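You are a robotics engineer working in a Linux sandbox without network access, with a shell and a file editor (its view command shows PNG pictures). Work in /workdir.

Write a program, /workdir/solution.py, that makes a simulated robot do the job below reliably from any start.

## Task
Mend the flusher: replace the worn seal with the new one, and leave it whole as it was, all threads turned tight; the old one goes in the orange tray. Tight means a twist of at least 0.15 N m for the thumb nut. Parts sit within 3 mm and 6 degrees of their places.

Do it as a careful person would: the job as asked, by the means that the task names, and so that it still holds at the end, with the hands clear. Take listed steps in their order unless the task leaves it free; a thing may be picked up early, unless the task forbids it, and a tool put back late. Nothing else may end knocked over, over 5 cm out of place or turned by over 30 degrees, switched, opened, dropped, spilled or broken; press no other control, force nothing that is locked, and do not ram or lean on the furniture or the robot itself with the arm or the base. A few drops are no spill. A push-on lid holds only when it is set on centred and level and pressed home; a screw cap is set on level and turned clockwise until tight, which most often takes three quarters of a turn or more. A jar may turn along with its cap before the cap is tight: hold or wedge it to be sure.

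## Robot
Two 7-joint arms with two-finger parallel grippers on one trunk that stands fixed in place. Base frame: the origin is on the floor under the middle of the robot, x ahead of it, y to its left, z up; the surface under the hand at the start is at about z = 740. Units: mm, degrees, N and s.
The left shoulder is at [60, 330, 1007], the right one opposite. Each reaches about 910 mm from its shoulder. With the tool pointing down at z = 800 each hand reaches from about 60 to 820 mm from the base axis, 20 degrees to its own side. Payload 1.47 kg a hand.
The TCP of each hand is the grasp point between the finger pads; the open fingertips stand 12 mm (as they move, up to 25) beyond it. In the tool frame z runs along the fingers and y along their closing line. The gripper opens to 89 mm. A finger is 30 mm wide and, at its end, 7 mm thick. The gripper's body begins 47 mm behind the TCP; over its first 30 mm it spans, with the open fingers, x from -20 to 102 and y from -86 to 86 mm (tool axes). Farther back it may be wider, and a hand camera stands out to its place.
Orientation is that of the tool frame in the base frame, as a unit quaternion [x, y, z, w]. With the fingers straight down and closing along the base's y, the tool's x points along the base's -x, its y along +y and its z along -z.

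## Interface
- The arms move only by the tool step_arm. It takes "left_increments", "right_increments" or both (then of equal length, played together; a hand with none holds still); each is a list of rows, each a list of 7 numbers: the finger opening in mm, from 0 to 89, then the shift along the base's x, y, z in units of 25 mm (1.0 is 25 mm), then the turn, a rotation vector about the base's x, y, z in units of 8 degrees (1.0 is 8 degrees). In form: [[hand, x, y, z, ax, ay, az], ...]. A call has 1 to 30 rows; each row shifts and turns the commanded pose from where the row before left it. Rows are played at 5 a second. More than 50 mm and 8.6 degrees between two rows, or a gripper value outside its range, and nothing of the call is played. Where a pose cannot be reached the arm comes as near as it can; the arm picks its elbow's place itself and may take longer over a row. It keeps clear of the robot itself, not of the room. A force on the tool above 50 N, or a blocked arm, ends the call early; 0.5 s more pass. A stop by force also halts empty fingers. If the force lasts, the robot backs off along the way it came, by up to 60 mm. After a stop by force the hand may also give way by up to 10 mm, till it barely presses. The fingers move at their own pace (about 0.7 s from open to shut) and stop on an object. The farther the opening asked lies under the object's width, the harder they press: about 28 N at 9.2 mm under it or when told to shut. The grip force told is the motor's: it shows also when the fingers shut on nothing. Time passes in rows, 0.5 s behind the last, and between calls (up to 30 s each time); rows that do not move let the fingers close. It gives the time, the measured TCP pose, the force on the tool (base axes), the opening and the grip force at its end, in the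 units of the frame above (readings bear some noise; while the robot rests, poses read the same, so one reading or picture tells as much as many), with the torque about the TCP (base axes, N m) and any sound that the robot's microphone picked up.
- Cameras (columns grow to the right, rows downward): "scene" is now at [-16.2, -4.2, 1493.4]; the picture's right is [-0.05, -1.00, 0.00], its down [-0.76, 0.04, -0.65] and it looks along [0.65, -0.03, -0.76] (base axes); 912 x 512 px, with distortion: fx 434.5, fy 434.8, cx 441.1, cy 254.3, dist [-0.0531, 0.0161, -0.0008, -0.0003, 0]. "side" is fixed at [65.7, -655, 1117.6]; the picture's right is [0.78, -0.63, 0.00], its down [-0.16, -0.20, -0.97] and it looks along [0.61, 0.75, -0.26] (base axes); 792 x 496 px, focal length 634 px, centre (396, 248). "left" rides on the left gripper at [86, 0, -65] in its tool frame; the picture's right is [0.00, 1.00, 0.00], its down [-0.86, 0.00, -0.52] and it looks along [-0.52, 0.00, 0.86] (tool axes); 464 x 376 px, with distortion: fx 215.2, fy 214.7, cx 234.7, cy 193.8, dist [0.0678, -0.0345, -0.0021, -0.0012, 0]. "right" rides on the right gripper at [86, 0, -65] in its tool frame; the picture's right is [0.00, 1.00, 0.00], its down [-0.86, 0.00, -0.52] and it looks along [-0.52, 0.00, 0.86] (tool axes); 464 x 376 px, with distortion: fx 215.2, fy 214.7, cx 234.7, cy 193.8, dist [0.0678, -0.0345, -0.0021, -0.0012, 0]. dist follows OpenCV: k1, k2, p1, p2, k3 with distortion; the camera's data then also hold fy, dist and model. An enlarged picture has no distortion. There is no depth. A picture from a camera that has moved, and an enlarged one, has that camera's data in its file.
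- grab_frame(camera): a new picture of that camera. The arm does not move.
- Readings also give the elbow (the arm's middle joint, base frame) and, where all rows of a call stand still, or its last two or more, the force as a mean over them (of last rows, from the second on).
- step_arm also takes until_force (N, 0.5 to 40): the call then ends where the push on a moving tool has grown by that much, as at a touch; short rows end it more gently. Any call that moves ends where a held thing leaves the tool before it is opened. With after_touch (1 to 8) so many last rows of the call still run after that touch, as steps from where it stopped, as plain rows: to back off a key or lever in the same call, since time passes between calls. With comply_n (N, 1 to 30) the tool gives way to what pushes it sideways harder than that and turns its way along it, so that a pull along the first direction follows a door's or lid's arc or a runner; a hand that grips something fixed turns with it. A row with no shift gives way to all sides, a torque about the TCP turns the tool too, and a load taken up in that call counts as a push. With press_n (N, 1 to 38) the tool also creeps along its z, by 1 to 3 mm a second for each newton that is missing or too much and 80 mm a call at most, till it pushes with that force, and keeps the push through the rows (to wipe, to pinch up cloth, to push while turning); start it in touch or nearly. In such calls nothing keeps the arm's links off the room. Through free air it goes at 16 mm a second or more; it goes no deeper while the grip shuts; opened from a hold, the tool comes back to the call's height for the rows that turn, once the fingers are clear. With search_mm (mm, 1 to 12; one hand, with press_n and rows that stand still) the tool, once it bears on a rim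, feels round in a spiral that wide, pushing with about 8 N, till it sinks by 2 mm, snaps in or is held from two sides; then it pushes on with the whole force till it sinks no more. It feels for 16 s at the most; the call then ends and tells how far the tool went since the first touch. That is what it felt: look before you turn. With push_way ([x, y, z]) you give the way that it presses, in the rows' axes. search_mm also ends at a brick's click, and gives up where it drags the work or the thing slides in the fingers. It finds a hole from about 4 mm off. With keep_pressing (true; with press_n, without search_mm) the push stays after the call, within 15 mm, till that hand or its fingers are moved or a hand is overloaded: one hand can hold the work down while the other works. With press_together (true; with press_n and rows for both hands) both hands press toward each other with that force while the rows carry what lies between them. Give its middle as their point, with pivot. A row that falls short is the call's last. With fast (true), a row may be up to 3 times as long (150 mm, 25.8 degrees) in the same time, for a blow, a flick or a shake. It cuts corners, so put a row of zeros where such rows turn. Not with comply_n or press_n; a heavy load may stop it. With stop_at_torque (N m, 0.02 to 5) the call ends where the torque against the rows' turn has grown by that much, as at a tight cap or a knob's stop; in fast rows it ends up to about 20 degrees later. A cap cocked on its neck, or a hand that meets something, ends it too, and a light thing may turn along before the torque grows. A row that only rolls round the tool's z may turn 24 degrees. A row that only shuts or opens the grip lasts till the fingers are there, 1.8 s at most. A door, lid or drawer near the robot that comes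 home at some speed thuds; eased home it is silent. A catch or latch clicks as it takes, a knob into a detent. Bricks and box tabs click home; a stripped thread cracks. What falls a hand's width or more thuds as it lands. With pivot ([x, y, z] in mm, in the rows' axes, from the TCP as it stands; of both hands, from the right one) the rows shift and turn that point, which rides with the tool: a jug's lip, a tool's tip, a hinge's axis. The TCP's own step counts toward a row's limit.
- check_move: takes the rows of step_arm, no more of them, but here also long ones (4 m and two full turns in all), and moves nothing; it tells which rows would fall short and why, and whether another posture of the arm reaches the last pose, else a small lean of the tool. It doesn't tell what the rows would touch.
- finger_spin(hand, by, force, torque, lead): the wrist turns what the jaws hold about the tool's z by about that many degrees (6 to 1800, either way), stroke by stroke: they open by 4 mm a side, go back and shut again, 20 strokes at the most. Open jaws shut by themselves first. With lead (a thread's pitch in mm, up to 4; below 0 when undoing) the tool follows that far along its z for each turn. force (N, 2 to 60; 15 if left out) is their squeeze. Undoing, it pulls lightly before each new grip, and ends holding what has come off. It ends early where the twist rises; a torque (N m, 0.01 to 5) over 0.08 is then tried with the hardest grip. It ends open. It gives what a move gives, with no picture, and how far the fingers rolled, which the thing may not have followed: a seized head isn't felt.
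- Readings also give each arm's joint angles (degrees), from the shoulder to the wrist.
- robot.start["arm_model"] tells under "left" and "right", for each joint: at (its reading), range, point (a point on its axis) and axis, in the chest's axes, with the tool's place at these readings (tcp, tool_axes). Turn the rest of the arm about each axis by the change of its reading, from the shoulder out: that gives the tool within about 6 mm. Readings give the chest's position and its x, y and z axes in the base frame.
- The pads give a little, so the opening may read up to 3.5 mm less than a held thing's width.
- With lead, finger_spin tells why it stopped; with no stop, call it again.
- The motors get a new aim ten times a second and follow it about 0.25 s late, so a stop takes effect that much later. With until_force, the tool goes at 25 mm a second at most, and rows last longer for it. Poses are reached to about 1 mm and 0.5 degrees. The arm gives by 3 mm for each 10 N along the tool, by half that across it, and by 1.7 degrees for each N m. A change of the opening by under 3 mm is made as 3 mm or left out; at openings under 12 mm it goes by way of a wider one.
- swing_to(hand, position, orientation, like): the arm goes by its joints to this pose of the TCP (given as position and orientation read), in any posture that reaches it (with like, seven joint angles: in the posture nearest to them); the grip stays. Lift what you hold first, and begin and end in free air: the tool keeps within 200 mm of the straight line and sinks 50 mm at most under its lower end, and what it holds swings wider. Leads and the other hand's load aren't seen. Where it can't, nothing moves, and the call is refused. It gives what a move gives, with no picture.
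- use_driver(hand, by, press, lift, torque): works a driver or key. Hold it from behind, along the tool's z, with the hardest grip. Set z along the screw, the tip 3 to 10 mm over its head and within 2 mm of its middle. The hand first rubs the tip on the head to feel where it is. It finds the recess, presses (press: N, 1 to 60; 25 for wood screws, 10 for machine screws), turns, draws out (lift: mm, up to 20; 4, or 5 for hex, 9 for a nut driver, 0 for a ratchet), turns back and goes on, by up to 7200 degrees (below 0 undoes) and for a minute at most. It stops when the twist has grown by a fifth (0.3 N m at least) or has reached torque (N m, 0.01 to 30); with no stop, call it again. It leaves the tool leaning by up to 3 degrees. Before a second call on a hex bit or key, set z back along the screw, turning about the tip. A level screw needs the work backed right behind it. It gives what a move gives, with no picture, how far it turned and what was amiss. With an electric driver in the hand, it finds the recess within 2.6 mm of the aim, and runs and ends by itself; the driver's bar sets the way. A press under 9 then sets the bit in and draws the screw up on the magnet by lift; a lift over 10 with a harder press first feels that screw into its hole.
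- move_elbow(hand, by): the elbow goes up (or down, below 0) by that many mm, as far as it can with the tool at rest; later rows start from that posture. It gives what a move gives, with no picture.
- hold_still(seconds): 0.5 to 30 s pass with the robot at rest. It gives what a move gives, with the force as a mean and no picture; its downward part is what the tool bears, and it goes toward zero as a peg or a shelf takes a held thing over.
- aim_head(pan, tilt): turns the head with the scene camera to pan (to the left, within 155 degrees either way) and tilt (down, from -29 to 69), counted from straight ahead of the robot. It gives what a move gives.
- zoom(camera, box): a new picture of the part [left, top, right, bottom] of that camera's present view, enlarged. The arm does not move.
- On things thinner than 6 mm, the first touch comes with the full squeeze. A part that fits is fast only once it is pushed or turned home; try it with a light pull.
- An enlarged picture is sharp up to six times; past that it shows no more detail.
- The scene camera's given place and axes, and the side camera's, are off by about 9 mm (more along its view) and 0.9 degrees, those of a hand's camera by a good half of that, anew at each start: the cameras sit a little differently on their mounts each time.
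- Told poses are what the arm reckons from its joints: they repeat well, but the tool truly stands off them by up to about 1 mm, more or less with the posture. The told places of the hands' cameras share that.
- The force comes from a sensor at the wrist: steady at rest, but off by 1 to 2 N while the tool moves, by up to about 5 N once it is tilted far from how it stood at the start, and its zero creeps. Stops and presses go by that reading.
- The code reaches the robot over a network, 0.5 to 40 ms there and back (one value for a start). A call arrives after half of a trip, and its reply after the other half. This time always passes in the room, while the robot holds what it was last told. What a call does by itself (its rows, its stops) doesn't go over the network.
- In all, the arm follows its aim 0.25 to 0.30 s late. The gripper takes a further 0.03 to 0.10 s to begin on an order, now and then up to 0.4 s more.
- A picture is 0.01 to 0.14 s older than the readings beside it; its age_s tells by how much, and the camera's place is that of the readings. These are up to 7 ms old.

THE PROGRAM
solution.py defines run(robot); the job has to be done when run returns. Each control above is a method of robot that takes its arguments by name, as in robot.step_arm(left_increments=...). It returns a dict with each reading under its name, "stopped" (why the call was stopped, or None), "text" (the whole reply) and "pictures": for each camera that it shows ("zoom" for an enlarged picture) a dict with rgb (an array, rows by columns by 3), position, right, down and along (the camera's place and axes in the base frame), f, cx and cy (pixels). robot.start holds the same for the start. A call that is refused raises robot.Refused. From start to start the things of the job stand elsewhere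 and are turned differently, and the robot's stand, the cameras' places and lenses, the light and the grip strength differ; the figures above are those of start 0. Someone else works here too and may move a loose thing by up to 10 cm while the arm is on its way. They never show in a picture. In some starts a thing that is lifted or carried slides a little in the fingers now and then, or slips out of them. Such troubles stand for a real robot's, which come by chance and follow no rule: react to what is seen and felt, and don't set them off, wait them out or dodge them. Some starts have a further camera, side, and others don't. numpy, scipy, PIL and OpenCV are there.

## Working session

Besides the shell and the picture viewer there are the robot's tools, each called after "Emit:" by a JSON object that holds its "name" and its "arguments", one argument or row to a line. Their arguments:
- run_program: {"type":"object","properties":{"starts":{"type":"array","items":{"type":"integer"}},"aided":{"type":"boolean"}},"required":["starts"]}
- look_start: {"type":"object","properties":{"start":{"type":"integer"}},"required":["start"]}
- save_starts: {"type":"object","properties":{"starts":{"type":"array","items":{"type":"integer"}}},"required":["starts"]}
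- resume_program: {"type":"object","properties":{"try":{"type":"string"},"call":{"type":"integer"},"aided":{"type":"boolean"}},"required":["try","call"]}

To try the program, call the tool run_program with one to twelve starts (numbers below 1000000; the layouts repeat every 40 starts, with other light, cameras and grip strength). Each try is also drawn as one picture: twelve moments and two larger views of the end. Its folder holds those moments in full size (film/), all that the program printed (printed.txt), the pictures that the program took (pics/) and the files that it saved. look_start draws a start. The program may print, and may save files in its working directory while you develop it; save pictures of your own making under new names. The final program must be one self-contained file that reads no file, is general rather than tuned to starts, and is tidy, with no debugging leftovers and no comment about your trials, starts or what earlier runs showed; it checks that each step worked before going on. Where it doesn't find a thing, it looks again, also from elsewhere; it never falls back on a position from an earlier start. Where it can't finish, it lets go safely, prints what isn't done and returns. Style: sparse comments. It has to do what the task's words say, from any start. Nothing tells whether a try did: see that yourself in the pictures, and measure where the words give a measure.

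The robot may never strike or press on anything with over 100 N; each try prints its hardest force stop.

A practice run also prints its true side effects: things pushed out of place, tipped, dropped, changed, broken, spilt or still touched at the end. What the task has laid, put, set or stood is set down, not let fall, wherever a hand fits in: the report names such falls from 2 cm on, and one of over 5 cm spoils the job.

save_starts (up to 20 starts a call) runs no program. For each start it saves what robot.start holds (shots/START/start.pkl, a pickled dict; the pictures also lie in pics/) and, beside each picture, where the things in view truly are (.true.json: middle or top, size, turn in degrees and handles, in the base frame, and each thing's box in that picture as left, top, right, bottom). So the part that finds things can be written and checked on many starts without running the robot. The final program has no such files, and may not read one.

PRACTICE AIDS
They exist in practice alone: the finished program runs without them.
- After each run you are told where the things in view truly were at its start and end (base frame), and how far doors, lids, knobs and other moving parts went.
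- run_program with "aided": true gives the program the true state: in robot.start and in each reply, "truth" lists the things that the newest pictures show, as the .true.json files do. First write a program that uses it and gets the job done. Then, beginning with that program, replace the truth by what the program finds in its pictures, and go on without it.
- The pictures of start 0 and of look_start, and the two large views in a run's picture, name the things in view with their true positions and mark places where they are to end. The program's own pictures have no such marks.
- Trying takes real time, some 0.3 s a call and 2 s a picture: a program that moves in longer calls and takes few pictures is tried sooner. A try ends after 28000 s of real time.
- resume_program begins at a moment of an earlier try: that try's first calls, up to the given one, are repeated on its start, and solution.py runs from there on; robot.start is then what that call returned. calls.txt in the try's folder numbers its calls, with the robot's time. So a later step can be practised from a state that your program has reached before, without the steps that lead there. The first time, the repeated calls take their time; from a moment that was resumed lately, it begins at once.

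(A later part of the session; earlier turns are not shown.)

```bash
cd /workdir/dev; sed -n 1,430p p4_job.py
```

```text
from p3_plan import *  #D
from dbg import log, err, Spy, keep, save_state, restore  #D


# ---------------------------------------------------------------- the job

SURE = 0.38
HOVER = 62.0
TRAY = Shape(Drum(92, 0, 25))
PITCH, THREAD, STROKE, TIGHT = 1.25, 8.0, 150.0, 0.15
HOPS = [r * np.array([np.cos(a), np.sin(a), 0]) for r, n in ((0, 1), (0.9, 5), (1.8, 8))
        for a in r + np.linspace(0, 2 * np.pi, n, endpoint=False)]


class Job:
    def __init__(self, robot):
        self.robot = robot
        self.arms = [Arm(robot, "left"), Arm(robot, "right")]
        self.worn = Part("worn seal", SEAL, "dark", 50, 3, 5.5, tilts=(34, 44), inset=-6)
        self.new = Part("new seal", SEAL, "red", 50, 3, 5.5, tilts=(34, 44), inset=-6)
        self.tube = Part("lift tube", TUBE, "white", 56, 38, 15)
        self.float = Part("float", FLOAT, "yellow", 72, 18, 10, entries=(110,), chamfer=14.0)
        self.cage = Part("valve cage", CAGE, "blue", 35, 62, 12, entries=(100, 68))
        self.nut = Part("thumb nut", NUT, "white", 118, 7, 4.5, tilts=(0,), chamfer=5.3)
        self.cap = Part("rod cap", CAP, "green", 136, 10, 7)
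        self.wanted = [self.new, self.tube, self.float, self.cage, self.nut, self.cap]
        self.stack = [self.worn, *self.wanted[1:]]
        self.parts = [self.worn, *self.wanted]
        self.flusher = self.tray = self.spares = self.arm = self.table = self.bounds = None
        self.leaflet = np.zeros((0, 3))
        self.bad_spots, self.false_finds = [], []

    def other(self, arm):
        return self.arms[arm is self.arms[0]]

    def built(self, but=None):
        return sum((p.shape.raised(p.rests) for p in self.stack if p is not but), SEAT)

    def in_order(self):
        return self.stack == self.wanted[:len(self.stack)]

    def loose(self):
        held = [arm.part for arm in self.arms]
        return [p for p in self.parts if p not in self.stack and p not in held]

    def discarded(self):
        return self.worn in self.loose() and self.worn.base is not None and apart(self.worn.base, self.tray) < 38

    def trays_at(self, place, reach):
        return [name for name, middle in (("tray", self.tray), ("spares", self.spares)) if apart(middle, place) < reach]

    def things(self, but=()):
        points = [self.leaflet] + [skin(p.shape, p.base, p.axis) for p in self.loose()
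                                   if p not in but and p.base is not None]
        if "flusher" not in but:
            points.append(skin(self.built(), self.flusher))
        for name, place in (("tray", self.tray), ("spares", self.spares)):
            if name not in but:
                points.append(skin(TRAY, at(place, TABLE), gap=12.0))
        return points

    def room(self, arm, but=(), opening=None, others_pose=None):
        balls = self.other(arm).balls(others_pose or self.aside(self.other(arm)), 89)
        ways = unit(grid(*[[-1, 0, 1]] * 3))
        # furniture may stand beside the table
        fence = grid(np.arange(150.0, 1000, 25), self.bounds[:, 1] + [-70, 70], TABLE + np.arange(0, 180, 25))
        points = self.things(but) + [fence, (balls[:, None, :3] + balls[:, None, 3:] * ways).reshape(-1, 3)]
        return Room(arm, points, opening, arm.part and arm.part not in but)

    # ------------------------------------------------------------ getting about

    def route(self, arm, goal):
        return self.room(arm, others_pose=self.other(arm).told).path(arm.aim, goal)

    def travel(self, arm, goal):
        """Through free air, and by feel wherever it goes down among the things on the table."""
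        self.give_way(self.other(arm))
        moves_on = apart(arm.aim.place, goal.place) > 100 or angle(arm.aim, goal) > 15
        if not arm.part and (arm.fell_short or (arm.twisted() and moves_on)):
            self.give_way(arm)
        path = self.route(arm, goal)
        if path is None:
            raise Trouble(f"the {arm.side} arm has no clear path")
        for pose in path:
            if pose.place[2] > min(arm.aim.place[2] - 15, TABLE + 130):
                arm.move(pose, 28.0 if arm.part else 42.0)
            elif not arm.feel(pose, 7):
                self.bad_spots.append(at(pose.place, TABLE)[None])
                arm.feel(raised(arm.aim, 30), 7)
                raise Trouble("something is in the hand's way")
            arm.lift_elbow()

    def aside(self, arm):
        place = arm.shoulder + [270, np.sign(arm.shoulder[1]) * 120, 125]
        return Pose(place, tool(arm.heading(place)))

    def give_way(self, arm):
        """To the side. An arm that is wound up gets as high by any way that its joints allow, and swings round."""
        goal = self.aside(arm)
        if np.linalg.norm(arm.aim.place - goal.place) > 20:
            high = at(arm.aim.place, goal.place[2])
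            ends = [goal] + [Pose(high, tool(heading, tilt)) for tilt in (25, 50, 75)
                             for heading in (heading_of(arm.aim), arm.heading(high))]
            path = next(filter(arm.can_follow, (self.route(arm, end) for end in ends)), None)
            if path is None:
                raise Trouble(f"the {arm.side} arm has no clear path")
            for pose in path:
                arm.move(pose)
        wound = arm.fell_short or np.abs(arm.joints - arm.easy_posture(goal)).max() > 60
        if not arm.part and (wound or apart(arm.aim.place, goal.place) > 20):
            arm.swing(goal)

    def withdraw(self, arm):
        """Straight up, till the fingers are above what stands close by."""
        points = np.vstack(self.things())
        close = points[np.linalg.norm((points - arm.aim.place)[:, :2], axis=1) < 50]
        rise = close[:, 2].max(initial=TABLE + 15) + 40 - arm.aim.place[2]
        if rise > 0 and not any(arm.feel(goal, 8) for goal in [raised(arm.aim, rise)] * 2):
            raise Trouble("the hand is caught")

    def vantage(self, arm, point, swing=0.0):
        """A free pose at the point or above it, from which the camera sees what lies below."""
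        room = self.room(arm)
        poses = (Pose(point + z * UP, tool(arm.heading(point), tilt) @ turn([0, 0, swing]))
                 for z in (0, 70, 140) for tilt in (0, 10, 20, 32))
        return next((pose for pose in poses if room.clearance(pose) > 8), None)

    # ------------------------------------------------------------ finding things

    def survey(self):
        """Finds the things of the job, the leaflet and the free table with the head's camera."""
        for arm in sorted(self.arms, key=lambda arm: -abs(arm.told.place[1])):
            goal = self.aside(arm)
            if arm.aim.place[2] < goal.place[2] - 10:
                arm.play(Pose(at(arm.aim.place, goal.place[2]), arm.aim.axes), 40.0)
            arm.swing(goal)
        flusher = seal = tray = board = table = None
        for pan, tilt in ((0, 48), (15, 42), (-15, 42), (30, 55), (-30, 55)):
            self.robot.aim_head(pan=pan, tilt=tilt)
            view = View(self.robot.grab_frame(camera="scene")["pictures"]["scene"])
            if flusher is None:
                flusher = next((at(p, TABLE) for p in patches(view, "blue", TABLE + 80, 4300) if self.untried(p)), None)
            if seal is None:
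                seal = next((p - 4 * UP for p in patches(view, "red", TABLE + 18, 1550)), None)
            if tray is None:
                trays = (tray_in(view, p, 30) for p in patches(view, "orange", TABLE + 15, 15000))
                tray = next((place for place, whole in trays if whole), None)
            if flusher is not None:
                board = board or leaflet_in(view, flusher)
                table = table or bare_table(view, flusher)
            if board and seal is not None and tray is not None:
                break
        for name, place in (("flusher", flusher), ("new seal", seal), ("orange tray", tray)):
            if place is None:
                raise Trouble(f"the {name} can't be found")
        self.note_places(flusher, seal, tray, table, board)

    def note_places(self, flusher, seal, tray, table, board):
        self.flusher, self.new.base, self.spares, self.tray, self.table = flusher, seal, seal, tray, table
        places, edge = table
        top = np.vstack([places[(edge > 0) & (places[:, 0] < 950)], around(np.array([flusher, seal, tray]), 90)])
        self.bounds = np.array([top.min(0) - 10, top.max(0) + 10])[:, :2]
        if board:
            share, y = grid(np.linspace(0, 1, 26), np.linspace(-225, 225, 36)).T
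            sheets = [np.column_stack([x + 152 * share, y, z * share]) for x, z in ((-8, 272), (45, 0))]
            self.leaflet = board[0] + np.vstack(sheets) @ turn(board[1] * UP).T
        self.arm = min(self.arms, key=lambda arm: max(apart(arm.shoulder, p) for p in (flusher, seal)))
        log("survey", self.arm.side, err("valve seat", self.flusher), err("new seal", self.new.base), err("orange tray", self.tray), board)  #D

    def on_table(self, place):
        return ((self.bounds[0] < place[:2]) & (place[:2] < self.bounds[1])).all()

    def untried(self, place):
        return sum(apart(place, p) < 20 for p in self.false_finds) < 2

    def calibrate(self, arm, shape, guess, axis=UP):
        """Works out how the camera sits on the hand from several views of one thing; gives that thing's place."""
        arm.grip(89)
        views, places = [], []
        for swing, height, radius in ((0, 80, 50), (50, 35, 16), (-50, 35, 16), (0, 35, 16), (25, 60, 16)):
            points = skin(shape, guess, axis)
            pose = self.vantage(arm, at(guess, points[:, 2].max() + height), swing)
            if pose is None or len(views) == 4:
                continue
            self.travel(arm, pose)
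            for reach in (radius, 130):
                view = arm.look(around(points[(points - guess) @ axis > shape.brim - 35], reach))
                fits = search(view, shape, guess, reach, 14, axis)
                log("cal", swing, reach, [(f.base - guess, round(f.score, 2)) for f in fits[:1]])  #D
                if fits and fits[0].score > SURE:
                    if apart(fits[0].base, guess) > 25:
                        views, places = [], []
                    views.append(view)
                    places.append(fits[0].base)
                    guess = at(fits[0].base, guess[2])
                    break
        if len(views) >= 3:
            rows = np.vstack([np.hstack([np.eye(3)[:, :2], -view.axes]) for view in views])
            solved = np.linalg.lstsq(rows, (np.array(places) - guess).ravel(), rcond=None)[0]
            mount = arm.mount + np.append(solved[2:], np.zeros(3))
            fit = refine(views, shape, guess + at(solved, 0), axis, mount=mount, loose=1.0,
                         reaches=(7, 6, 5, 4, 3, 2, 1.5, 1.5))
            log("mount", fit.mount, round(fit.score, 2), err("valve seat" if shape is not SEAL else "worn seal", fit.base))  #D
            if fit.score > SURE:
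                arm.mount, arm.calibrated = fit.mount, True
                return fit.base
        return guess if views else None

    def meet_flusher(self, arm):
        place = self.calibrate(arm, self.built(), self.flusher)
        if place is not None:
            self.flusher = place
        elif self.arm.calibrated:
            self.seek_flusher()
        else:
            self.false_finds.append(self.flusher)
            self.give_way(arm)
            self.arm = None
            raise Trouble("the flusher isn't where it seemed to be")

    def overviews(self, near):
        """Spots on the table, the nearest first, each with a view from above it."""
        places, edge = self.table
        spots = [spot for spot in grid([300.0, 500.0, 700.0], span(600, 200), [TABLE])
                 if np.linalg.norm(places[edge > 0] - spot, axis=1).min() < 100]
        for spot in [at(near, TABLE), *sorted(spots, key=lambda spot: apart(spot, near))]:
            arm = min(self.arms, key=lambda a: max(apart(a.shoulder, spot), 720) + (a is not self.arm))
            if not arm.part:
                arm.opening = 89.0
            pose = self.vantage(arm, spot + (ROD + (110 if arm.part else 50)) * UP)
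            if pose is not None:
                self.travel(arm, pose)
                yield spot, arm.look(around(spot[None], 170))

    def flusher_in(self, view, near, radius):
        """The flusher's place; its last part may be anywhere on the rod."""
        shapes = [self.built()]
        for part in self.stack[-1:]:
            shapes.insert(0, self.built(part).amid(Shape(Drum(part.shape.radius, part.home, ROD + 20))))
        for part in [p for p in self.stack if p.shape.radius > 20][-1:]:
            shapes.append(part.shape.raised(part.rests).amid(self.built(part)))
        for shape in shapes:
            fits = search(view, shape, near, radius)
            log("  flusher", radius, [round(f.score, 2) for f in fits], fits and err("valve seat", fits[0].base))  #D
            if fits and fits[0].score > SURE + 0.06:
                return fits[0].base
        return None

    def sight_flusher(self, arm):
        """Measures the flusher's place from where the hand is; gives the view, or None if it had to be sought."""
        built = self.built()
        frame = Shape(Drum(34, built.brim - 12, built.brim), Drum(8, built.brim, built.height))
        for radius in (4, 25):
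            view = arm.look(around(skin(frame, self.flusher), radius))
            place = self.flusher_in(view, self.flusher, radius)
            if place is not None:
                self.flusher = place
                return view
        self.seek_flusher()
        return None

    def seek_flusher(self):
        for spot, view in self.overviews(self.flusher):
            place = self.flusher_in(view, spot, 150)
            if place is not None:
                self.flusher = place
                return
        raise Trouble("the flusher can't be found")

    def sight_rod(self, arm):
        """The parts have play on the rod, so the aim is taken from its tip."""
        tip = Shape(Drum(4, ROD - 12, ROD, 1.2))
        view = arm.look(around(skin(tip, self.flusher), 4))
        fits = search(view, tip.amid(self.built()), self.flusher, 2.0)
        log("  rod", *[(round(fit.score, 2), fit.base - self.flusher, err("valve seat", fit.base)) for fit in fits[:1]])  #D
        if fits and fits[0].score > SURE and apart(fits[0].base, self.flusher) < 2.5:
            self.flusher = fits[0].base

    def on_rod(self, view, part):
        """Where the part shows on the rod, if it does."""
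        keep("level", view, name=part.name, flusher=self.flusher, stack=[(p.name, p.rests) for p in self.stack])  #D
        shifts = grid(span(2, 0.7), span(2, 0.7), [0.0])
        starts = []
        for level in part.home + np.append(0, np.arange(1.6, ROD + 3 - part.home, 0.8)):
            shape = part.shape.amid(self.built(part).raised(-level))
            scores = sweep(view, shape, self.flusher + level * UP, UP, shifts, 0.7)
            starts.append((scores.max(), shape, self.flusher + level * UP + shifts[scores.argmax()]))
        home = refine([view], *starts[0][1:], give=(1, 1, 0.1))
        away = max((refine([view], *start[1:], give=(1, 1, 2)) for start in sorted(starts, key=lambda s: s[0])[-4:]),
                   key=lambda fit: fit.score)
        fit = home if home.score > away.score - 0.1 else away
        log("  level", part.name, round(home.score, 2), round(away.score, 2), away.base - self.flusher - part.home * UP, "home" if fit is home else "AWAY")  #D
        shape = part.shape.amid(self.built(part).raised(TABLE - fit.base[2]))
        return fit.base if fit.score > SURE and part.shows(view, shape, fit.base, UP) else None

    def spot_part(self, view, part, near, radius, axes, floors):
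        """Looks for the part at rest within radius of near; tells whether it is there, and notes how it lies."""
        others = [self.flusher] + [p.middle(p.base, p.axis) for p in self.loose()
                                   if p is not part and p.base is not None]
        best, least = 0.0, SURE + np.interp(radius, [8, 30, 150], [-0.08, 0, 0.07])
        for axis in axes:
            lying = abs(axis[2]) < 0.7
            for floor in floors[:1] if lying and radius > 50 else floors:
                start = part.resting(at(near, floor), axis)
                for fit in search(view, part.shape, start, radius, axis=axis, tip=5.0 * lying, keep=2):
                    middle = part.middle(fit.base, fit.axis)
                    merit = fit.score * len(view.edges_of(part.shape, fit.base, fit.axis, 1.2)[0]) ** 0.3
                    if floor < FLOORS[-1] + 2 and bool(self.trays_at(middle, 70)) != (floor > TABLE + 2):
                        merit *= 0.8
                    if (merit > best and fit.score > least and all(apart(middle, p) > 14 for p in others)
                            and self.on_table(middle) and (radius < 50 or self.untried(middle))
                            and part.shows(view, part.shape, fit.base, fit.axis)):
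                        best, part.base, part.axis = merit, fit.base, fit.axis
                        score = fit.score  #D
        log("  spot", part.name, radius, len(axes), best and (round(score, 2), round(part.floor() - TABLE, 1), part.axis, err(part.name, part.middle(part.base, part.axis) - part.shape.height / 2 * UP, part)))  #D
        return best > 0

    def sight_part(self, arm, part):
        """Measures a loose part's place from where the hand is."""
        middle = part.middle(part.base, part.axis)
        axes = [part.axis, UP, *part.tumbles()] if part.strayed else [part.axis]
        floors = sorted({round(part.floor()), *FLOORS})
        for radius in (8, 30):
            view = arm.look(around(skin(part.shape, part.base, part.axis), radius))
            keep("part", view, name=part.name, base=part.base, axis=part.axis)  #D
            if self.spot_part(view, part, middle, radius, axes, floors):
                if part.strayed:
                    part.strayed = not part.tell_ends(view, axes[0]) or lean(part.axis) > 20
                if part is self.new and part.floor() > TABLE + 10:
                    self.spares = part.base
                return
        self.false_finds.append(middle)
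        part.lose(middle)
        raise Lost(f"the {part.name} isn't where it was")

    def sight_hold(self, arm):
        """Measures how the part sits in the fingers; tells whether it has slid."""
        part = arm.part
        view = arm.look(around(skin(part.shape, *arm.held()), 9))
        view.load = None
        (place, axes), (base, axis) = arm.told, arm.held()
        shape = SEAL.squeezed(axes, max(arm.width / part.width, 0.932)) if part.shape is SEAL else part.shape
        keep("hold", view, base=base, axis=axis, name=part.name)  #D
        still = refine([view], shape, base, axis, (1, 1, 0.1), 0.1, reaches=(5, 4, 3, 2, 1.5, 1.5))
        sideways = (still.base - base) @ axes[:, 1]
        shifts = grid(span(13, 0.7), [sideways], np.arange(-13, max(13, part.gripped), 0.7)) @ axes.T
        starts = []
        for tilt in span(30, 5):
            way = turn(tilt * axes[:, 1]) @ axis
            middle = base + part.level * (axis - way)
            scores = sweep(view, shape, middle, way, shifts, 0.7)
            starts.append((scores.max(), middle + shifts[scores.argmax()], way))
        fits = [refine([view], shape, b, way, (3, 3, 3), 3.0) for _, b, way in sorted(starts, key=lambda s: s[0])[-4:]]
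        merits = [fit.score * (1 if part.shows(view, part.shape, fit.base, fit.axis) else 0.6) for fit in fits]
        slid = fits[np.argmax(merits)]
        fit = slid if max(merits) > still.score + (0.22 if part.shape is SEAL else 0.12) else still
        log("  nocolour", part.name) if max(merits) < slid.score else None  #D
        log("  hold", part.name, round(still.score, 2), (still.base - base) @ axes, "|", round(slid.score, 2), (slid.base - base) @ axes, np.degrees((slid.axis - axis) @ axes), "SLID" if fit is slid else "", "true", err(part.name, fit.base, part))  #D
        part.checked = fit.score > SURE - 0.1
        if part.checked:
            arm.hold = Hold((fit.base - place) @ axes, fit.axis @ axes)
        return fit is slid

    def seek(self, part):
        """Looks for a part that has slipped or been moved: on the rod, close by, then all over the table."""
        near = part.last_seen
        if apart(near, self.flusher) < 45 and near[2] > TABLE + 30:
            part.rests, part.checked, part.fast = max(ROD + 12 - part.shape.height, part.home), False, False
            self.stack.append(part)
            return
        for spot, view in self.overviews(near):
            keep("over", view, name=part.name, spot=spot)  #D
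            ledges = [TABLE + 18] + [TABLE + self.nut.home] * (self.cage in self.stack)
            floors = [*FLOORS, *ledges * (apart(spot, self.flusher) < 150)]
            if any(self.spot_part(view, part, spot, 150, axes, floors) for axes in ([UP], part.tumbles())):
                return
        self.false_finds = []
        raise Trouble(f"the {part.name} can't be found")

    # ------------------------------------------------------------ at the flusher

    def over_flusher(self, arm, holds, part, rises, hover, back=0.0):
        """Brings the hand over the flusher and sights it; gives the view and the pose for the part at height 0."""
        for _ in range(5):
            before = self.flusher
            pose = self.room(arm, ["flusher"], part.width + 16).choose(holds, before, rises)[1]
            if pose is None:
                raise Trouble("the flusher is out of reach")
            if not arm.part:
                arm.opening = part.width + 16
            self.travel(arm, Pose(pose.place + hover * UP - back * unit(at(pose.axes[:, 0], 0)), pose.axes))
            view = self.sight_flusher(arm)
            if view and apart(before, self.flusher) < 4:
                if self.cap not in self.stack:
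                    self.sight_rod(arm)
                return view, Pose(pose.place + self.flusher - before, pose.axes)
        raise Trouble("the flusher doesn't hold still")

    def over_part(self, arm, part):
        """Opens the hand over the uppermost part on the rod and measures where that sits."""
        hover = self.built().height + 18 - part.level + part.bite
        view, pose = self.over_flusher(arm, part.holds(), part, (min(part.rests, ROD - 20), part.clear), hover)
        place = self.on_rod(view, part)
        if place is None:
            self.stack.remove(part)
            part.lose(self.flusher)
            raise Lost(f"the {part.name} isn't on the rod")
        level = place[2] - TABLE
        part.rests = part.home if level < part.home + 1.5 else level
        part.offset, part.checked = at(place - self.flusher, 0), True
        return pose

    def reach_down(self, arm, pose, part):
        arm.move(Pose(at(pose.place, arm.aim.place[2]), pose.axes), 20.0)
        if not arm.feel(pose, 6):
            raise Trouble(f"the fingers met something on the way to the {part.name}")

    def close_on(self, arm, part, base, axis=UP):
        arm.grip(part.width - 12)
        arm.part, arm.hold, part.checked = part, part.held_at(arm.told, base, axis), True
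        log("  grip", part.name, arm.width, arm.force)  #D
        arm.check_hold()

    def slide(self, arm, z, slack, pushes):
        """Moves the held part along the rod till the TCP is at z, giving way sideways each time it rubs."""
        for force, step in pushes:
            if arm.feel(Pose(at(arm.aim.place, z), arm.aim.axes), force, step):
                return True
            log("   rubs", arm.part.name, round(z - arm.aim.place[2], 1), arm.force - slack)  #D
            arm.play(Pose(arm.aim.place + np.clip(0.4 * at(arm.force - slack, 0), -0.7, 0.7), arm.aim.axes), 1.0)
```

```bash
cd /workdir/dev; sed -n 431,830p p4_job.py; ps aux | grep ev_false | head
```

```text
        return False

    def take_off(self, arm, part):
        pose = self.over_part(arm, part)
        if self.in_order() and part.rests == part.home:
            return
        if part is self.cap:
            pose = Pose(pose.place + part.offset, pose.axes)
        self.reach_down(arm, raised(pose, part.rests), part)
        part.fast, slack = False, arm.force
        if part is self.nut:
            self.unscrew(pose)
        else:
            self.close_on(arm, part, self.flusher + part.offset + part.rests * UP)
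        self.stack.remove(part)
        if part not in (self.cap, self.nut):
            arm.play(pose_for(arm.hold, at(self.flusher, arm.held()[0][2]), heading_of(pose)), 1.0)
        forces = (25, 35) if part is self.cap else (5, 5, 6, 6, 7, 8, 8, 9)
        lifted = self.slide(arm, pose.place[2] + part.clear, slack, [(force, 5.0) for force in forces])
        bears_flusher = lifted and slack[2] - arm.force[2] > 7
        if bears_flusher:
            arm.feel(raised(pose, part.rests), 10)
        if bears_flusher or not lifted:
            self.leave_on_rod(arm)
            raise Trouble(f"the {part.name} sticks on the rod")

    def leave_on_rod(self, arm):
        part = arm.part
        part.rests, part.checked, part.fast = max(arm.held()[0][2] - TABLE, part.home), False, False
        self.stack.append(part)
        arm.let_go(part.width + 16)
        self.withdraw(arm)

    def stroke(self, pose, way, **options):
        """Turns the open hand back, then the nut by one stroke (way 1 is clockwise), about the wrist's middle."""
        arm, nut = self.arm, self.nut
        for swing in (0, way * STROKE / 2):
            arm.move(Pose(pose.place + nut.rests * UP, turn(swing * UP) @ tool(arm.heading(self.flusher))))
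        arm.spin(by=way * STROKE, lead=way * PITCH, **options)
        nut.rests = float(np.clip(nut.rests - way * PITCH * STROKE / 360, nut.home, nut.home + THREAD))

    def unscrew(self, pose):
        arm, nut = self.arm, self.nut
        for _ in range(30):
            if nut.rests >= nut.home + THREAD - 0.3 or "come off" in arm.stopped:
                self.close_on(arm, nut, self.flusher + (arm.told.place[2] - pose.place[2]) * UP)
                if arm.feel(raised(arm.aim, 7), 3, 1.4):
                    return
                arm.let_go(nut.width + 16)
            self.stroke(pose, -1, force=30)
        raise Trouble("the thumb nut doesn't come off")

    def snug(self):
        """The last degrees, pressing down so that the flusher doesn't turn along; gives the twist reached."""
        arm = self.arm
        arm.move(Pose(arm.aim.place, turn(15 * UP) @ tool(arm.heading(self.flusher))))
        slack, twists = arm.torque[2], []
        arm.grip(0)
        arm.play(raised(arm.aim, -3.5), 1.2)
        while len(twists) < 34 and sum(twists[-3:]) < 3 * 2 * TIGHT:
            arm.play(Pose(arm.aim.place, turn(-1.2 * UP) @ arm.aim.axes), 1.0)
            twists.append(arm.torque[2] - slack)
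        log("  snug", [int(100 * t) for t in twists], arm.force, arm.width)  #D
        arm.play(raised(arm.aim, 3.5), 2.0)
        arm.grip(self.nut.width + 16)
        return np.convolve(twists, np.ones(3) / 3).max()

    def tighten(self):
        arm, nut = self.arm, self.nut
        pose = self.over_part(arm, nut)
        self.reach_down(arm, raised(pose, nut.rests), nut)
        twists = [0.0]
        for _ in range(int((nut.rests - nut.home) / PITCH * 360 / STROKE) + 6):
            self.stroke(pose, 1, torque=TIGHT)
            if arm.stopped:
                twists.append(self.snug())
            if twists[-1] > 1.6 * TIGHT or sum(twist > 1.25 * TIGHT for twist in twists) > 1:
                break
        self.withdraw(arm)
        self.over_part(arm, nut)
        if nut.rests > nut.home + 3.5 or max(twists) < 1.25 * TIGHT:
            raise Trouble("the thumb nut isn't tight")
        nut.rests, nut.fast = nut.home, True
        print(f"The thumb nut is tight at {max(twists):.2f} N m.")

    def thread(self, arm, pose, entry):
        """Lowers the held part past a height at which it has to find a shaft; gives the pose that did it."""
        for hop in HOPS:
            aim = Pose(pose.place + hop, pose.axes)
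            arm.feel(raised(aim, entry + 2), 6)
            if arm.feel(raised(aim, entry - 5), 4, 1.2):
                return aim
            level = arm.aim.place[2] - pose.place[2]
            log("   caught", arm.part.name, round(level - entry, 1), hop, arm.told.place - arm.aim.place, arm.force)  #D
            if level < entry - 1.7 and (arm.part is self.cap or arm.feel(raised(aim, entry - 5), 8, 1.2)):
                return aim
            arm.feel(raised(aim, max(level, entry) + 2), 8)
        arm.feel(raised(pose, arm.part.clear), 8)
        raise Trouble(f"the {arm.part.name} doesn't go on")

    def suits(self, arm, part, hold):
        """Whether the part can be put where it belongs when it is held like that."""
        if part is self.worn:
            return self.over_tray(arm, hold) is not None
        room = self.room(arm, ["flusher"], part.width + 16)
        return (-12 < tilt_of(hold.axis) < max(part.tilts) + 15
                and room.choose([hold], self.flusher, (part.home, ROD + 12))[1] is not None)

    def put_on(self, part):
        arm = self.arm
        end = part.home + THREAD * (part is self.nut)
        for _ in range(3):
            pose = self.over_flusher(arm, [arm.hold], part, (end, ROD + 12), ROD + 12, part.shape.radius + 10)[1]
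            if not self.sight_hold(arm):
                break
        if not part.checked:
            raise Trouble(f"the {part.name} can't be made out in the hand")
        pose = pose_for(arm.hold, self.flusher, heading_of(pose))
        arm.move(raised(pose, ROD + 18), 20.0)
        slack = arm.force
        for entry in part.entries:
            pose = self.thread(arm, pose, entry)
        if part is self.cap:
            arm.feel(raised(pose, end - 12), 22, 1.2)
        elif self.slide(arm, pose.place[2] + end + 4, slack, [(5, 5.0), (6, 5.0), (7, 3.0), (9, 2.0), (11, 2.0)]):
            if arm.feel(raised(arm.aim, -10), 4, 1.2) and part is self.nut:
                arm.hold, part.strayed = Hold(*part.turned_over(*arm.hold)), True
                arm.feel(raised(pose, part.clear), 8)
                raise Trouble("the thumb nut slides past its thread, so it is upside down")
        log("   on", part.name, round(arm.told.place[2] - pose.place[2] - end, 1), arm.force)  #D
        snapped = part is self.cap and "snap" in arm.text
        self.leave_on_rod(arm)
        part.fast = snapped

    def press_cap(self):
        """A push with shut fingers, for a cap that wasn't heard to snap on."""
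        arm, cap = self.arm, self.cap
        pose = self.over_part(arm, cap)
        pose = raised(Pose(pose.place + cap.offset, pose.axes), cap.gripped)
        arm.grip(0)
        arm.move(raised(pose, cap.rests + 8), 20.0)
        pushed = arm.touch(raised(pose, cap.home - 16), 22)
        self.withdraw(arm)
        self.over_part(arm, cap)
        cap.fast = pushed and cap.rests == cap.home
        if not cap.fast:
            raise Trouble("the rod cap doesn't go home")

    # ------------------------------------------------------------ on the table

    def free_spots(self, arms, wide):
        """Free places on the table, first those with room round them, near the flusher and handy for the arms."""
        places, edge = self.table
        gaps = cKDTree(np.vstack(self.things() + self.bad_spots)[:, :2]).query(places[:, :2])[0]
        cost = np.linalg.norm(places - self.flusher, axis=1) - np.minimum(edge, 110)
        cost -= 2 * np.minimum(gaps, 200 if wide else 90)
        for arm in arms:
            away = np.linalg.norm((places - arm.shoulder)[:, :2], axis=1)
            cost += 3 * np.abs(away - np.clip(away, *((455, 500) if wide else (330, 600))))
        free = (edge > 38) & (gaps > 55)
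        return places[free][np.argsort(cost[free])]

    def park(self, arm, taker):
        """Puts what the arm holds on the table, where the taker can get it and, if need be, right it."""
        part = arm.part
        stance, askew = part.stance(arm.hold)
        self.give_way(self.other(arm))
        room, unfit = self.room(arm, opening=part.width + 16), []
        for place in self.free_spots({arm, taker}, askew or abs(tilt_of(stance.axis) - 10) > 40 or part.shape is SEAL):
            if any(apart(place, p) < 50 for p in unfit):
                continue
            pose = room.choose([stance], place, (0, HOVER))[1]
            if pose is None or room.clearance(pose) < 12:
                continue
            part.put(pose, arm.hold, TABLE)
            grasp = next(self.grasps(taker, part), None)
            if grasp and part.askew_after(grasp) < max(askew, 1) and arm.can_follow(self.route(arm, raised(pose, 35))):
                self.travel(arm, raised(pose, 35))
                self.set_down(arm, place)
                return
            unfit.append(place)
        if cKDTree(np.vstack(self.things())[:, :2]).query(arm.held()[0][:2])[0] < 45:
            raise Trouble(f"there is no room for the {part.name}")
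        self.lower_and_open(arm)
        raise Lost(f"the {part.name} had to be put down where it was")

    def lower_and_open(self, arm):
        part = arm.part
        if part:
            arm.feel(Pose(at(arm.aim.place, TABLE), arm.aim.axes), 4)
            part.lose(arm.held()[0])
            arm.let_go(part.width + 16)

    def set_down(self, arm, place):
        part = arm.part
        self.sight_hold(arm)
        pose = pose_for(part.stance(arm.hold)[0], place, heading_of(arm.aim))
        arm.move(raised(pose, 30), 20.0)
        touched = arm.touch(raised(pose, 13), 4, 5.0) or arm.touch(raised(pose, -14), 3)
        log("  down", part.name, round(arm.aim.place[2] - pose.place[2], 1), arm.force)  #D
        if not touched or arm.aim.place[2] - pose.place[2] > 17:
            self.bad_spots.append(place[None])
            arm.feel(raised(pose, 35), 4)
            raise Trouble(f"there is no flat top under the {part.name}")
        part.put(arm.told, arm.hold, place[2])
        arm.let_go(part.width + 14)
        arm.move(raised(arm.aim, HOVER), 15.0)
        self.sight_part(arm, part)

    def grasps(self, arm, part):
        """Poses in which the arm can take a loose part, the best first."""
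        room = self.room(arm, [part, *self.trays_at(part.base, TRAY.radius)], part.width + 16)
        if lean(part.axis) > 20:
            poses = (pose for pose in part.righting_grasps(arm.heading(part.base))
                     if min(room.clearance(raised(pose, z)) for z in (0, HOVER / 2, HOVER)) > 2)
        else:
            holds = part.holds(part.floor() < TABLE + 8)
            good = [hold for hold in holds if self.suits(arm, part, hold)]
            poses = (room.choose(some, part.base, (0, HOVER))[1] for some in (good, *([hold] for hold in holds)))
        return filter(None, poses)

    def way_to(self, part, arms):
        """The first of the arms that can get to a loose part, and its grasp."""
        return next(((arm, pose) for arm in arms for pose in self.grasps(arm, part)
                     if self.room(arm).path(arm.aim, raised(pose, HOVER)) is not None), (None, None))

    def feel_floor(self, arm, pose, seal):
        """A seal is too flat to be taken by sight alone: the fingertips feel for what it lies on."""
        self.reach_down(arm, raised(pose, 6), seal)
        if not arm.touch(raised(pose, -11), 3):
            raise Trouble(f"there is no flat top under the {seal.name}")
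        tip = arm.told.place + arm.told.axes @ low_corner(tilt_of(UP @ pose.axes), arm.width)
        error = tip[2] - seal.base[2]
        log("  floor", round(error, 1), arm.force)  #D
        seal.base = seal.base + error * UP
        arm.move(raised(pose, error), 10.0)

    def pick(self, part, arms):
        for _ in range(4):
            before, (arm, pose) = part.base, self.way_to(part, arms)
            if arm is None:
                raise Trouble(f"the {part.name} is out of reach")
            if not arm.calibrated:
                part.base = self.calibrate(arm, part.shape, before, part.axis)
                if part.base is None:
                    part.lose(before)
                return
            arm.opening, axis = part.width + 16, part.axis
            self.travel(arm, raised(pose, HOVER))
            self.sight_part(arm, part)
            if np.linalg.norm(part.base - before) < 4 and axis @ part.axis > 0.998:
                pose = Pose(pose.place + part.base - before, pose.axes)
                if part.shape is SEAL and part.floor() < TABLE + 8:
                    self.feel_floor(arm, pose, part)
                else:
                    self.reach_down(arm, pose, part)
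                self.close_on(arm, part, part.base, part.axis)
                arm.move(raised(arm.aim, 30), 10.0)
                return
        raise Trouble(f"the {part.name} doesn't hold still")

    def over_tray(self, arm, hold):
        room = self.room(arm, ["tray", self.worn], self.worn.width + 14)
        return room.choose([self.worn.stance(hold)[0]], self.tray, (0, 90))[1]

    def by_tray(self):
        return sorted(self.arms, key=lambda arm: apart(arm.shoulder, self.tray))

    def discard(self, arm):
        for _ in range(4):
            before, pose = self.tray, self.over_tray(arm, arm.hold)
            if pose is None or self.room(arm).path(arm.aim, raised(pose, 90)) is None:
                self.park(arm, self.by_tray()[0])
                return
            self.travel(arm, raised(pose, 90))
            place, whole = tray_in(arm.look(), before, 110)
            log("  tray", whole, place is not None and err("orange tray", place))  #D
            if place is None:
                places = (tray_in(view, spot, 110)[0] for spot, view in self.overviews(before))
                place = next((place for place in places if place is not None), None)
            if place is None:
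                break
            self.tray = place
            if whole and apart(before, place) < 15:
                self.set_down(arm, place if self.over_tray(arm, arm.hold) else before)
                place, whole = tray_in(arm.look(), before, 110)
                if whole:
                    self.tray = place
                return
        raise Trouble("the orange tray can't be found")

    # ------------------------------------------------------------ the order of work

    def remover(self):
        """The arm to take the worn seal off with: if there is one, that which can also reach the tray."""
        for arm in (self.arm, self.other(self.arm)):
            room = self.room(arm, ["flusher"], self.worn.width + 16)
            hold = room.choose(self.worn.holds(), self.flusher, (self.worn.home, self.worn.clear))[0]
            if hold and self.suits(arm, self.worn, hold):
                return arm
        return self.arm

    def step(self):
        """Does the next thing that is due; tells whether there was one."""
        save_state(self)  #D
        holder = next((a for a in self.arms if a.part), None)
        missing = [p for p in self.loose() if p.base is None]
        top = self.stack[-1] if self.stack else None
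        arm = self.remover() if top is self.worn and not holder else self.arm
        due = self.wanted[len(self.stack)] if self.in_order() and top is not self.cap else None
        if arm is None:
            self.survey()
        elif not arm.calibrated:
            self.meet_flusher(arm)
        elif holder and holder.fell_short:
            self.park(holder, holder)
        elif holder and holder.part is self.worn:
            self.discard(holder)
        elif holder is arm and arm.part is due and due.checked and self.discarded() and self.suits(arm, due, arm.hold):
            self.put_on(due)
        elif holder:
            self.park(holder, arm)
        elif top and not top.checked:
            self.over_part(arm, top)
        elif missing:
            self.seek(missing[0])
        elif not self.in_order():
            self.take_off(arm, top)
        elif not self.discarded():
            self.pick(self.worn, self.by_tray())
        elif top is self.nut and not top.fast and top.rests < top.home + THREAD + 3:
            self.tighten()
        elif top is self.cap and not top.fast:
            self.press_cap()
        elif top and not top.fast and top.rests != top.home:
            self.take_off(arm, top)
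        elif due:
            self.pick(due, [arm, self.other(arm)])
        else:
            return False
        return True

    def work(self):
        troubles = []
        for _ in range(120):
            try:
                if not self.step():
                    return
            except (Trouble, self.robot.Refused) as trouble:
                log("TROUBLE", trouble)  #D
                troubles.append(str(trouble))
                if troubles.count(str(trouble)) > (5 if isinstance(trouble, Lost) else 2):
                    raise
                print(f"Trying again: {trouble}.")
                for arm in self.arms:
                    if self.arm and not arm.part:
                        self.withdraw(arm)
        raise Trouble("the work doesn't get on")

    def let_go_safely(self, arm):
        if arm.part and apart(arm.held()[0], self.flusher) < 5:
            arm.feel(raised(arm.aim, -ROD), 4)
            self.leave_on_rod(arm)
        elif arm.part:
            self.park(arm, arm)

    def finish(self):
        """Empties the hands and takes them away."""
        for arm in self.arms if self.arm else []:
            for action in (self.let_go_safely, self.lower_and_open, self.withdraw, self.give_way):
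                try:
                    action(arm)
                except (Trouble, self.robot.Refused) as trouble:
                    print(f"While clearing the {arm.side} hand: {trouble}.")

    def undone(self):
        items = [] if self.tray is not None and self.discarded() else ["the worn seal isn't in the orange tray"]
        items += [f"the {p.name} isn't in its place" for p in self.wanted
                  if p not in self.stack or not (p.fast or (p.checked and p.rests == p.home))]
        return items + [f"the {p.name} isn't tight" for p in (self.nut, self.cap) if p in self.stack and not p.fast]


def run(robot):
    robot = Spy(robot)  #D
    job = Job(robot)
    restore(job, globals())  #D
    try:
        job.work()
    except Exception as trouble:
        log(__import__("traceback").format_exc())  #D
        print(f"Stopped: {trouble}.")
    job.finish()
    for item in job.undone():
        print(f"Not done: {item}.")
agent    13677  0.0  0.0   4320  2644 ?        S    07:17   0:00 grep ev_false
```

```bash
cd /workdir/dev; cat /tmp/bash_jobs.1000/387d1cd7f920/stdout | cut -c1-200 | tail -120
```

```text
1049
true? 020_start25 246 float 0 [0.76 0.74 0.7  1.   0.  ]
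true? 027_start114 301 float 0 [0.8  0.69 0.65 1.   0.  ]
true? 031_start103 273 float 0 [0.79 0.48 0.   0.65 0.  ]
true? 047_start123 292 float 0 [0.77 0.68 0.64 1.   0.  ]
true? 050_start193 146 float 0 [0.73 0.71 0.68 1.   0.  ]
true? 050_start193 313 float 0 [0.72 0.71 0.66 1.   0.  ]
true? 051_start210 295 float 0 [0.87 0.84 0.73 1.   0.  ]
true? 054_start321 249 float 0 [0.91 0.89 0.85 1.   0.  ]
true? 054_start323 335 float 0 [0.65 0.57 0.42 1.   0.  ]
true? 054_start324 280 float 0 [0.73 0.71 0.59 1.   0.  ]
true? 054_start325 252 float 0 [0.7  0.66 0.63 1.   0.  ]
true? 054_start330 351 float 0 [0.68 0.63 0.56 1.   0.  ]
true? 038_start96 254 float 90 [0.78 0.45 0.21 0.72 0.  ]
true? 049_start140 279 float 90 [0.62 0.57 0.53 1.   0.  ]
true? 022_start37 233 lift tube 0 [0.62 0.58 0.5  1.   0.  ]
true? 023_start47 220 lift tube 0 [0.62 0.55 0.47 1.   0.  ]
true? 024_start53 165 lift tube 0 [0.68 0.62 0.59 1.   0.  ]
true? 026_start96 244 lift tube 0 [0.6  0.56 0.53 1.   0.  ]
true? 027_start114 264 lift tube 0 [0.53 0.46 0.43 1.   0.  ]
true? 030_start103 248 lift tube 0 [0.64 0.63 0.51 1.   0.08]
true? 045_start96 227 lift tube 0 [0.58 0.35 0.25 0.82 0.  ]
true? 047_start131 248 lift tube 0 [0.62 0.53 0.44 1.   0.  ]
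true? 049_start151 243 lift tube 0 [0.6  0.57 0.53 1.   0.  ]
true? 050_start198 272 lift tube 0 [0.61 0.55 0.51 1.   0.  ]
true? 054_start320 277 lift tube 0 [0.67 0.59 0.5  1.   0.  ]
true? 037_start96 224 lift tube 111 [0.53 0.17 0.   0.36 0.02]
true? 023_start54 154 lift tube 112 [0.66 0.01 0.   0.39 0.09]
true? 026_start98 187 new seal 0 [0.65 0.63 0.51 1.   0.  ]
true? 036_start96 202 new seal 0 [0.64 0.37 0.05 0.77 0.03]
true? 020_start34 419 rod cap 0 [0.74 0.64 0.57 1.   0.  ]
true? 024_start71 443 rod cap 0 [0.69 0.63 0.62 1.   0.  ]
true? 026_start81 388 rod cap 0 [0.76 0.72 0.63 1.   0.  ]
true? 034_start103 435 rod cap 0 [0.58 0.54 0.33 1.   0.  ]
true? 034_start103 441 rod cap 0 [0.46 0.39 0.29 1.   0.  ]
true? 034_start103 446 rod cap 0 [0.48 0.42 0.34 1.   0.  ]
true? 034_start103 497 rod cap 0 [0.48 0.43 0.34 1.   0.  ]
true? 034_start103 502 rod cap 0 [0.46 0.4  0.29 1.   0.  ]
true? 035_start103 437 rod cap 0 [0.6  0.54 0.48 1.   0.  ]
true? 041_start96 415 rod cap 0 [0.67 0.61 0.57 1.   0.  ]
true? 046_start96 403 rod cap 0 [0.55 0.46 0.39 1.   0.  ]
true? 047_start120 421 rod cap 0 [0.75 0.69 0.65 1.   0.  ]
true? 048_start132 36 rod cap 0 [0.61 0.52 0.46 1.   0.  ]
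true? 048_start136 31 rod cap 0 [0.59 0.56 0.4  1.   0.  ]
true? 048_start137 450 rod cap 0 [0.73 0.68 0.63 1.   0.  ]
true? 048_start140 42 rod cap 0 [0.51 0.4  0.37 1.   0.  ]
true? 048_start140 460 rod cap 0 [0.49 0.35 0.34 1.   0.  ]
true? 048_start140 463 rod cap 0 [0.61 0.54 0.38 1.   0.  ]
true? 048_start140 466 rod cap 0 [0.71 0.67 0.61 1.   0.  ]
true? 048_start140 469 rod cap 0 [0.71 0.64 0.57 1.   0.  ]
true? 048_start140 551 rod cap 0 [0.5  0.38 0.37 1.   0.  ]
true? 048_start140 558 rod cap 0 [0.52 0.43 0.38 1.   0.  ]
true? 048_start140 565 rod cap 0 [0.51 0.41 0.36 1.   0.  ]
true? 048_start140 568 rod cap 0 [0.65 0.55 0.39 1.   0.  ]
true? 048_start140 571 rod cap 0 [0.71 0.65 0.59 1.   0.  ]
true? 048_start140 574 rod cap 0 [0.75 0.69 0.63 1.   0.  ]
true? 048_start140 656 rod cap 0 [0.51 0.4  0.34 1.   0.  ]
true? 048_start140 663 rod cap 0 [0.52 0.44 0.41 1.   0.  ]
true? 034_start103 507 rod cap 83 [0.6  0.58 0.5  1.   0.  ]
true? 034_start103 450 rod cap 85 [0.6 0.2 0.  0.5 0. ]
true? 034_start103 448 rod cap 87 [0.62 0.58 0.56 1.   0.  ]
true? 034_start103 509 rod cap 87 [0.61 0.54 0.47 1.   0.  ]
true? 034_start103 511 rod cap 89 [0.55 0.23 0.   0.51 0.  ]
true? 034_start103 565 rod cap 89 [0.64 0.62 0.53 1.   0.  ]
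true? 024_start71 405 rod cap 90 [0.55 0.47 0.24 1.   0.  ]
true? 023_start60 298 thumb nut 0 [0.76 0.72 0.61 1.   0.  ]
true? 027_start114 367 thumb nut 0 [0.76 0.72 0.64 1.   0.  ]
true? 033_start103 323 thumb nut 0 [0.45 0.26 0.   0.66 0.  ]
true? 048_start142 104 thumb nut 0 [0.79 0.74 0.68 1.   0.  ]
true? 054_start321 252 thumb nut 0 [0.7  0.69 0.61 1.   0.  ]
true? 054_start322 273 thumb nut 0 [0.77 0.74 0.62 1.   0.  ]
true? 054_start324 283 thumb nut 0 [0.73 0.69 0.62 1.   0.  ]
true? 054_start325 255 thumb nut 0 [0.75 0.7  0.68 1.   0.  ]
true? 054_start323 338 thumb nut 84 [0.47 0.01 0.   0.68 0.22]
true? 040_start96 300 thumb nut 90 [0.67 0.15 0.01 1.   1.  ]
true? 054_start330 354 thumb nut 91 [0.41 0.12 0.02 1.   0.25]
true? 048_start134 295 valve cage 0 [0.66 0.39 0.28 0.84 0.  ]
true? 051_start213 314 valve cage 0 [0.83 0.62 0.33 0.87 0.  ]
true? 051_start238 313 valve cage 0 [0.92 0.72 0.42 0.92 0.  ]
true? 048_start140 297 valve cage 83 [0.57 0.45 0.11 1.   0.  ]
true? 032_start103 303 valve cage 90 [0.71 0.37 0.01 0.64 0.  ]
true? 020_start29 159 worn seal 0 [0.68 0.65 0.57 1.   0.  ]
true? 020_start29 187 worn seal 0 [0.55 0.52 0.45 1.   0.  ]
true? 020_start29 195 worn seal 0 [0.55 0.52 0.42 1.   0.  ]
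true? 020_start29 203 worn seal 0 [0.56 0.51 0.45 1.   0.  ]
true? 020_start29 211 worn seal 0 [0.52 0.45 0.3  1.   0.  ]
true? 024_start54 165 worn seal 0 [0.73 0.7  0.66 1.   0.  ]
true? 048_start132 205 worn seal 0 [0.63 0.58 0.41 1.   0.  ]
true? 050_start194 243 worn seal 0 [0.69 0.64 0.58 1.   0.  ]
true? 050_start194 269 worn seal 0 [0.69 0.63 0.58 1.   0.  ]
true? 050_start194 295 worn seal 0 [0.69 0.63 0.57 1.   0.  ]
true? 050_start194 321 worn seal 0 [0.68 0.61 0.53 1.   0.  ]
true? 050_start194 347 worn seal 0 [0.67 0.61 0.56 1.   0.  ]
close thumb nut 23 [0.37 0.22 0.07 1.   0.  ] [0.56 0.44 0.35 1.   0.  ]
close valve cage 2 [0.41 0.31 0.29 1.   0.  ] [0.56 0.5  0.33 1.   0.  ]
close lift tube 2 [0.66 0.62 0.58 1.   0.  ] [0.68 0.65 0.6  1.   0.  ]
close float 25 [0.53 0.43 0.   1.   0.  ] [0.68 0.62 0.51 1.   0.  ]
close rod cap 15 [0.42 0.36 0.01 1.   0.  ] [0.6  0.55 0.35 1.   0.  ]
close false []
890 324
false 048_start134 295 thumb nut 90 [0.57 0.53 0.48 1.   0.27]
false 048_start134 295 thumb nut 90 [0.57 0.52 0.46 1.   0.28]
false 048_start134 295 thumb nut 90 [0.53 0.49 0.45 1.   0.27]
false 048_start134 295 thumb nut 90 [0.55 0.48 0.43 1.   0.26]
false 024_start54 165 lift tube 180 [0.46 0.38 0.32 1.   0.  ]
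false 024_start54 165 lift tube 180 [0.48 0.44 0.32 1.   0.  ]
false 054_start321 249 lift tube 180 [0.47 0.44 0.25 1.   0.  ]
false 054_start321 249 lift tube 180 [0.46 0.35 0.23 1.   0.  ]
false 054_start323 335 lift tube 180 [0.48 0.26 0.21 1.   0.03]
false 034_start103 435 thumb nut 90 [0.45 0.18 0.15 1.   0.  ]
false 026_start98 187 lift tube 180 [0.51 0.46 0.13 1.   0.  ]
false 049_start151 243 thumb nut 90 [0.5  0.15 0.11 1.   0.03]
false 020_start25 246 thumb nut 90 [0.45 0.25 0.11 1.   0.  ]
false 039_start96 274 thumb nut 90 [0.49 0.16 0.09 1.   0.04]
[0.53 0.52 0.49 0.48 0.46 0.44 0.44 0.43 0.41 0.38 0.38 0.35 0.35 0.34 0.32 0.3  0.3  0.29 0.28 0.28]
```

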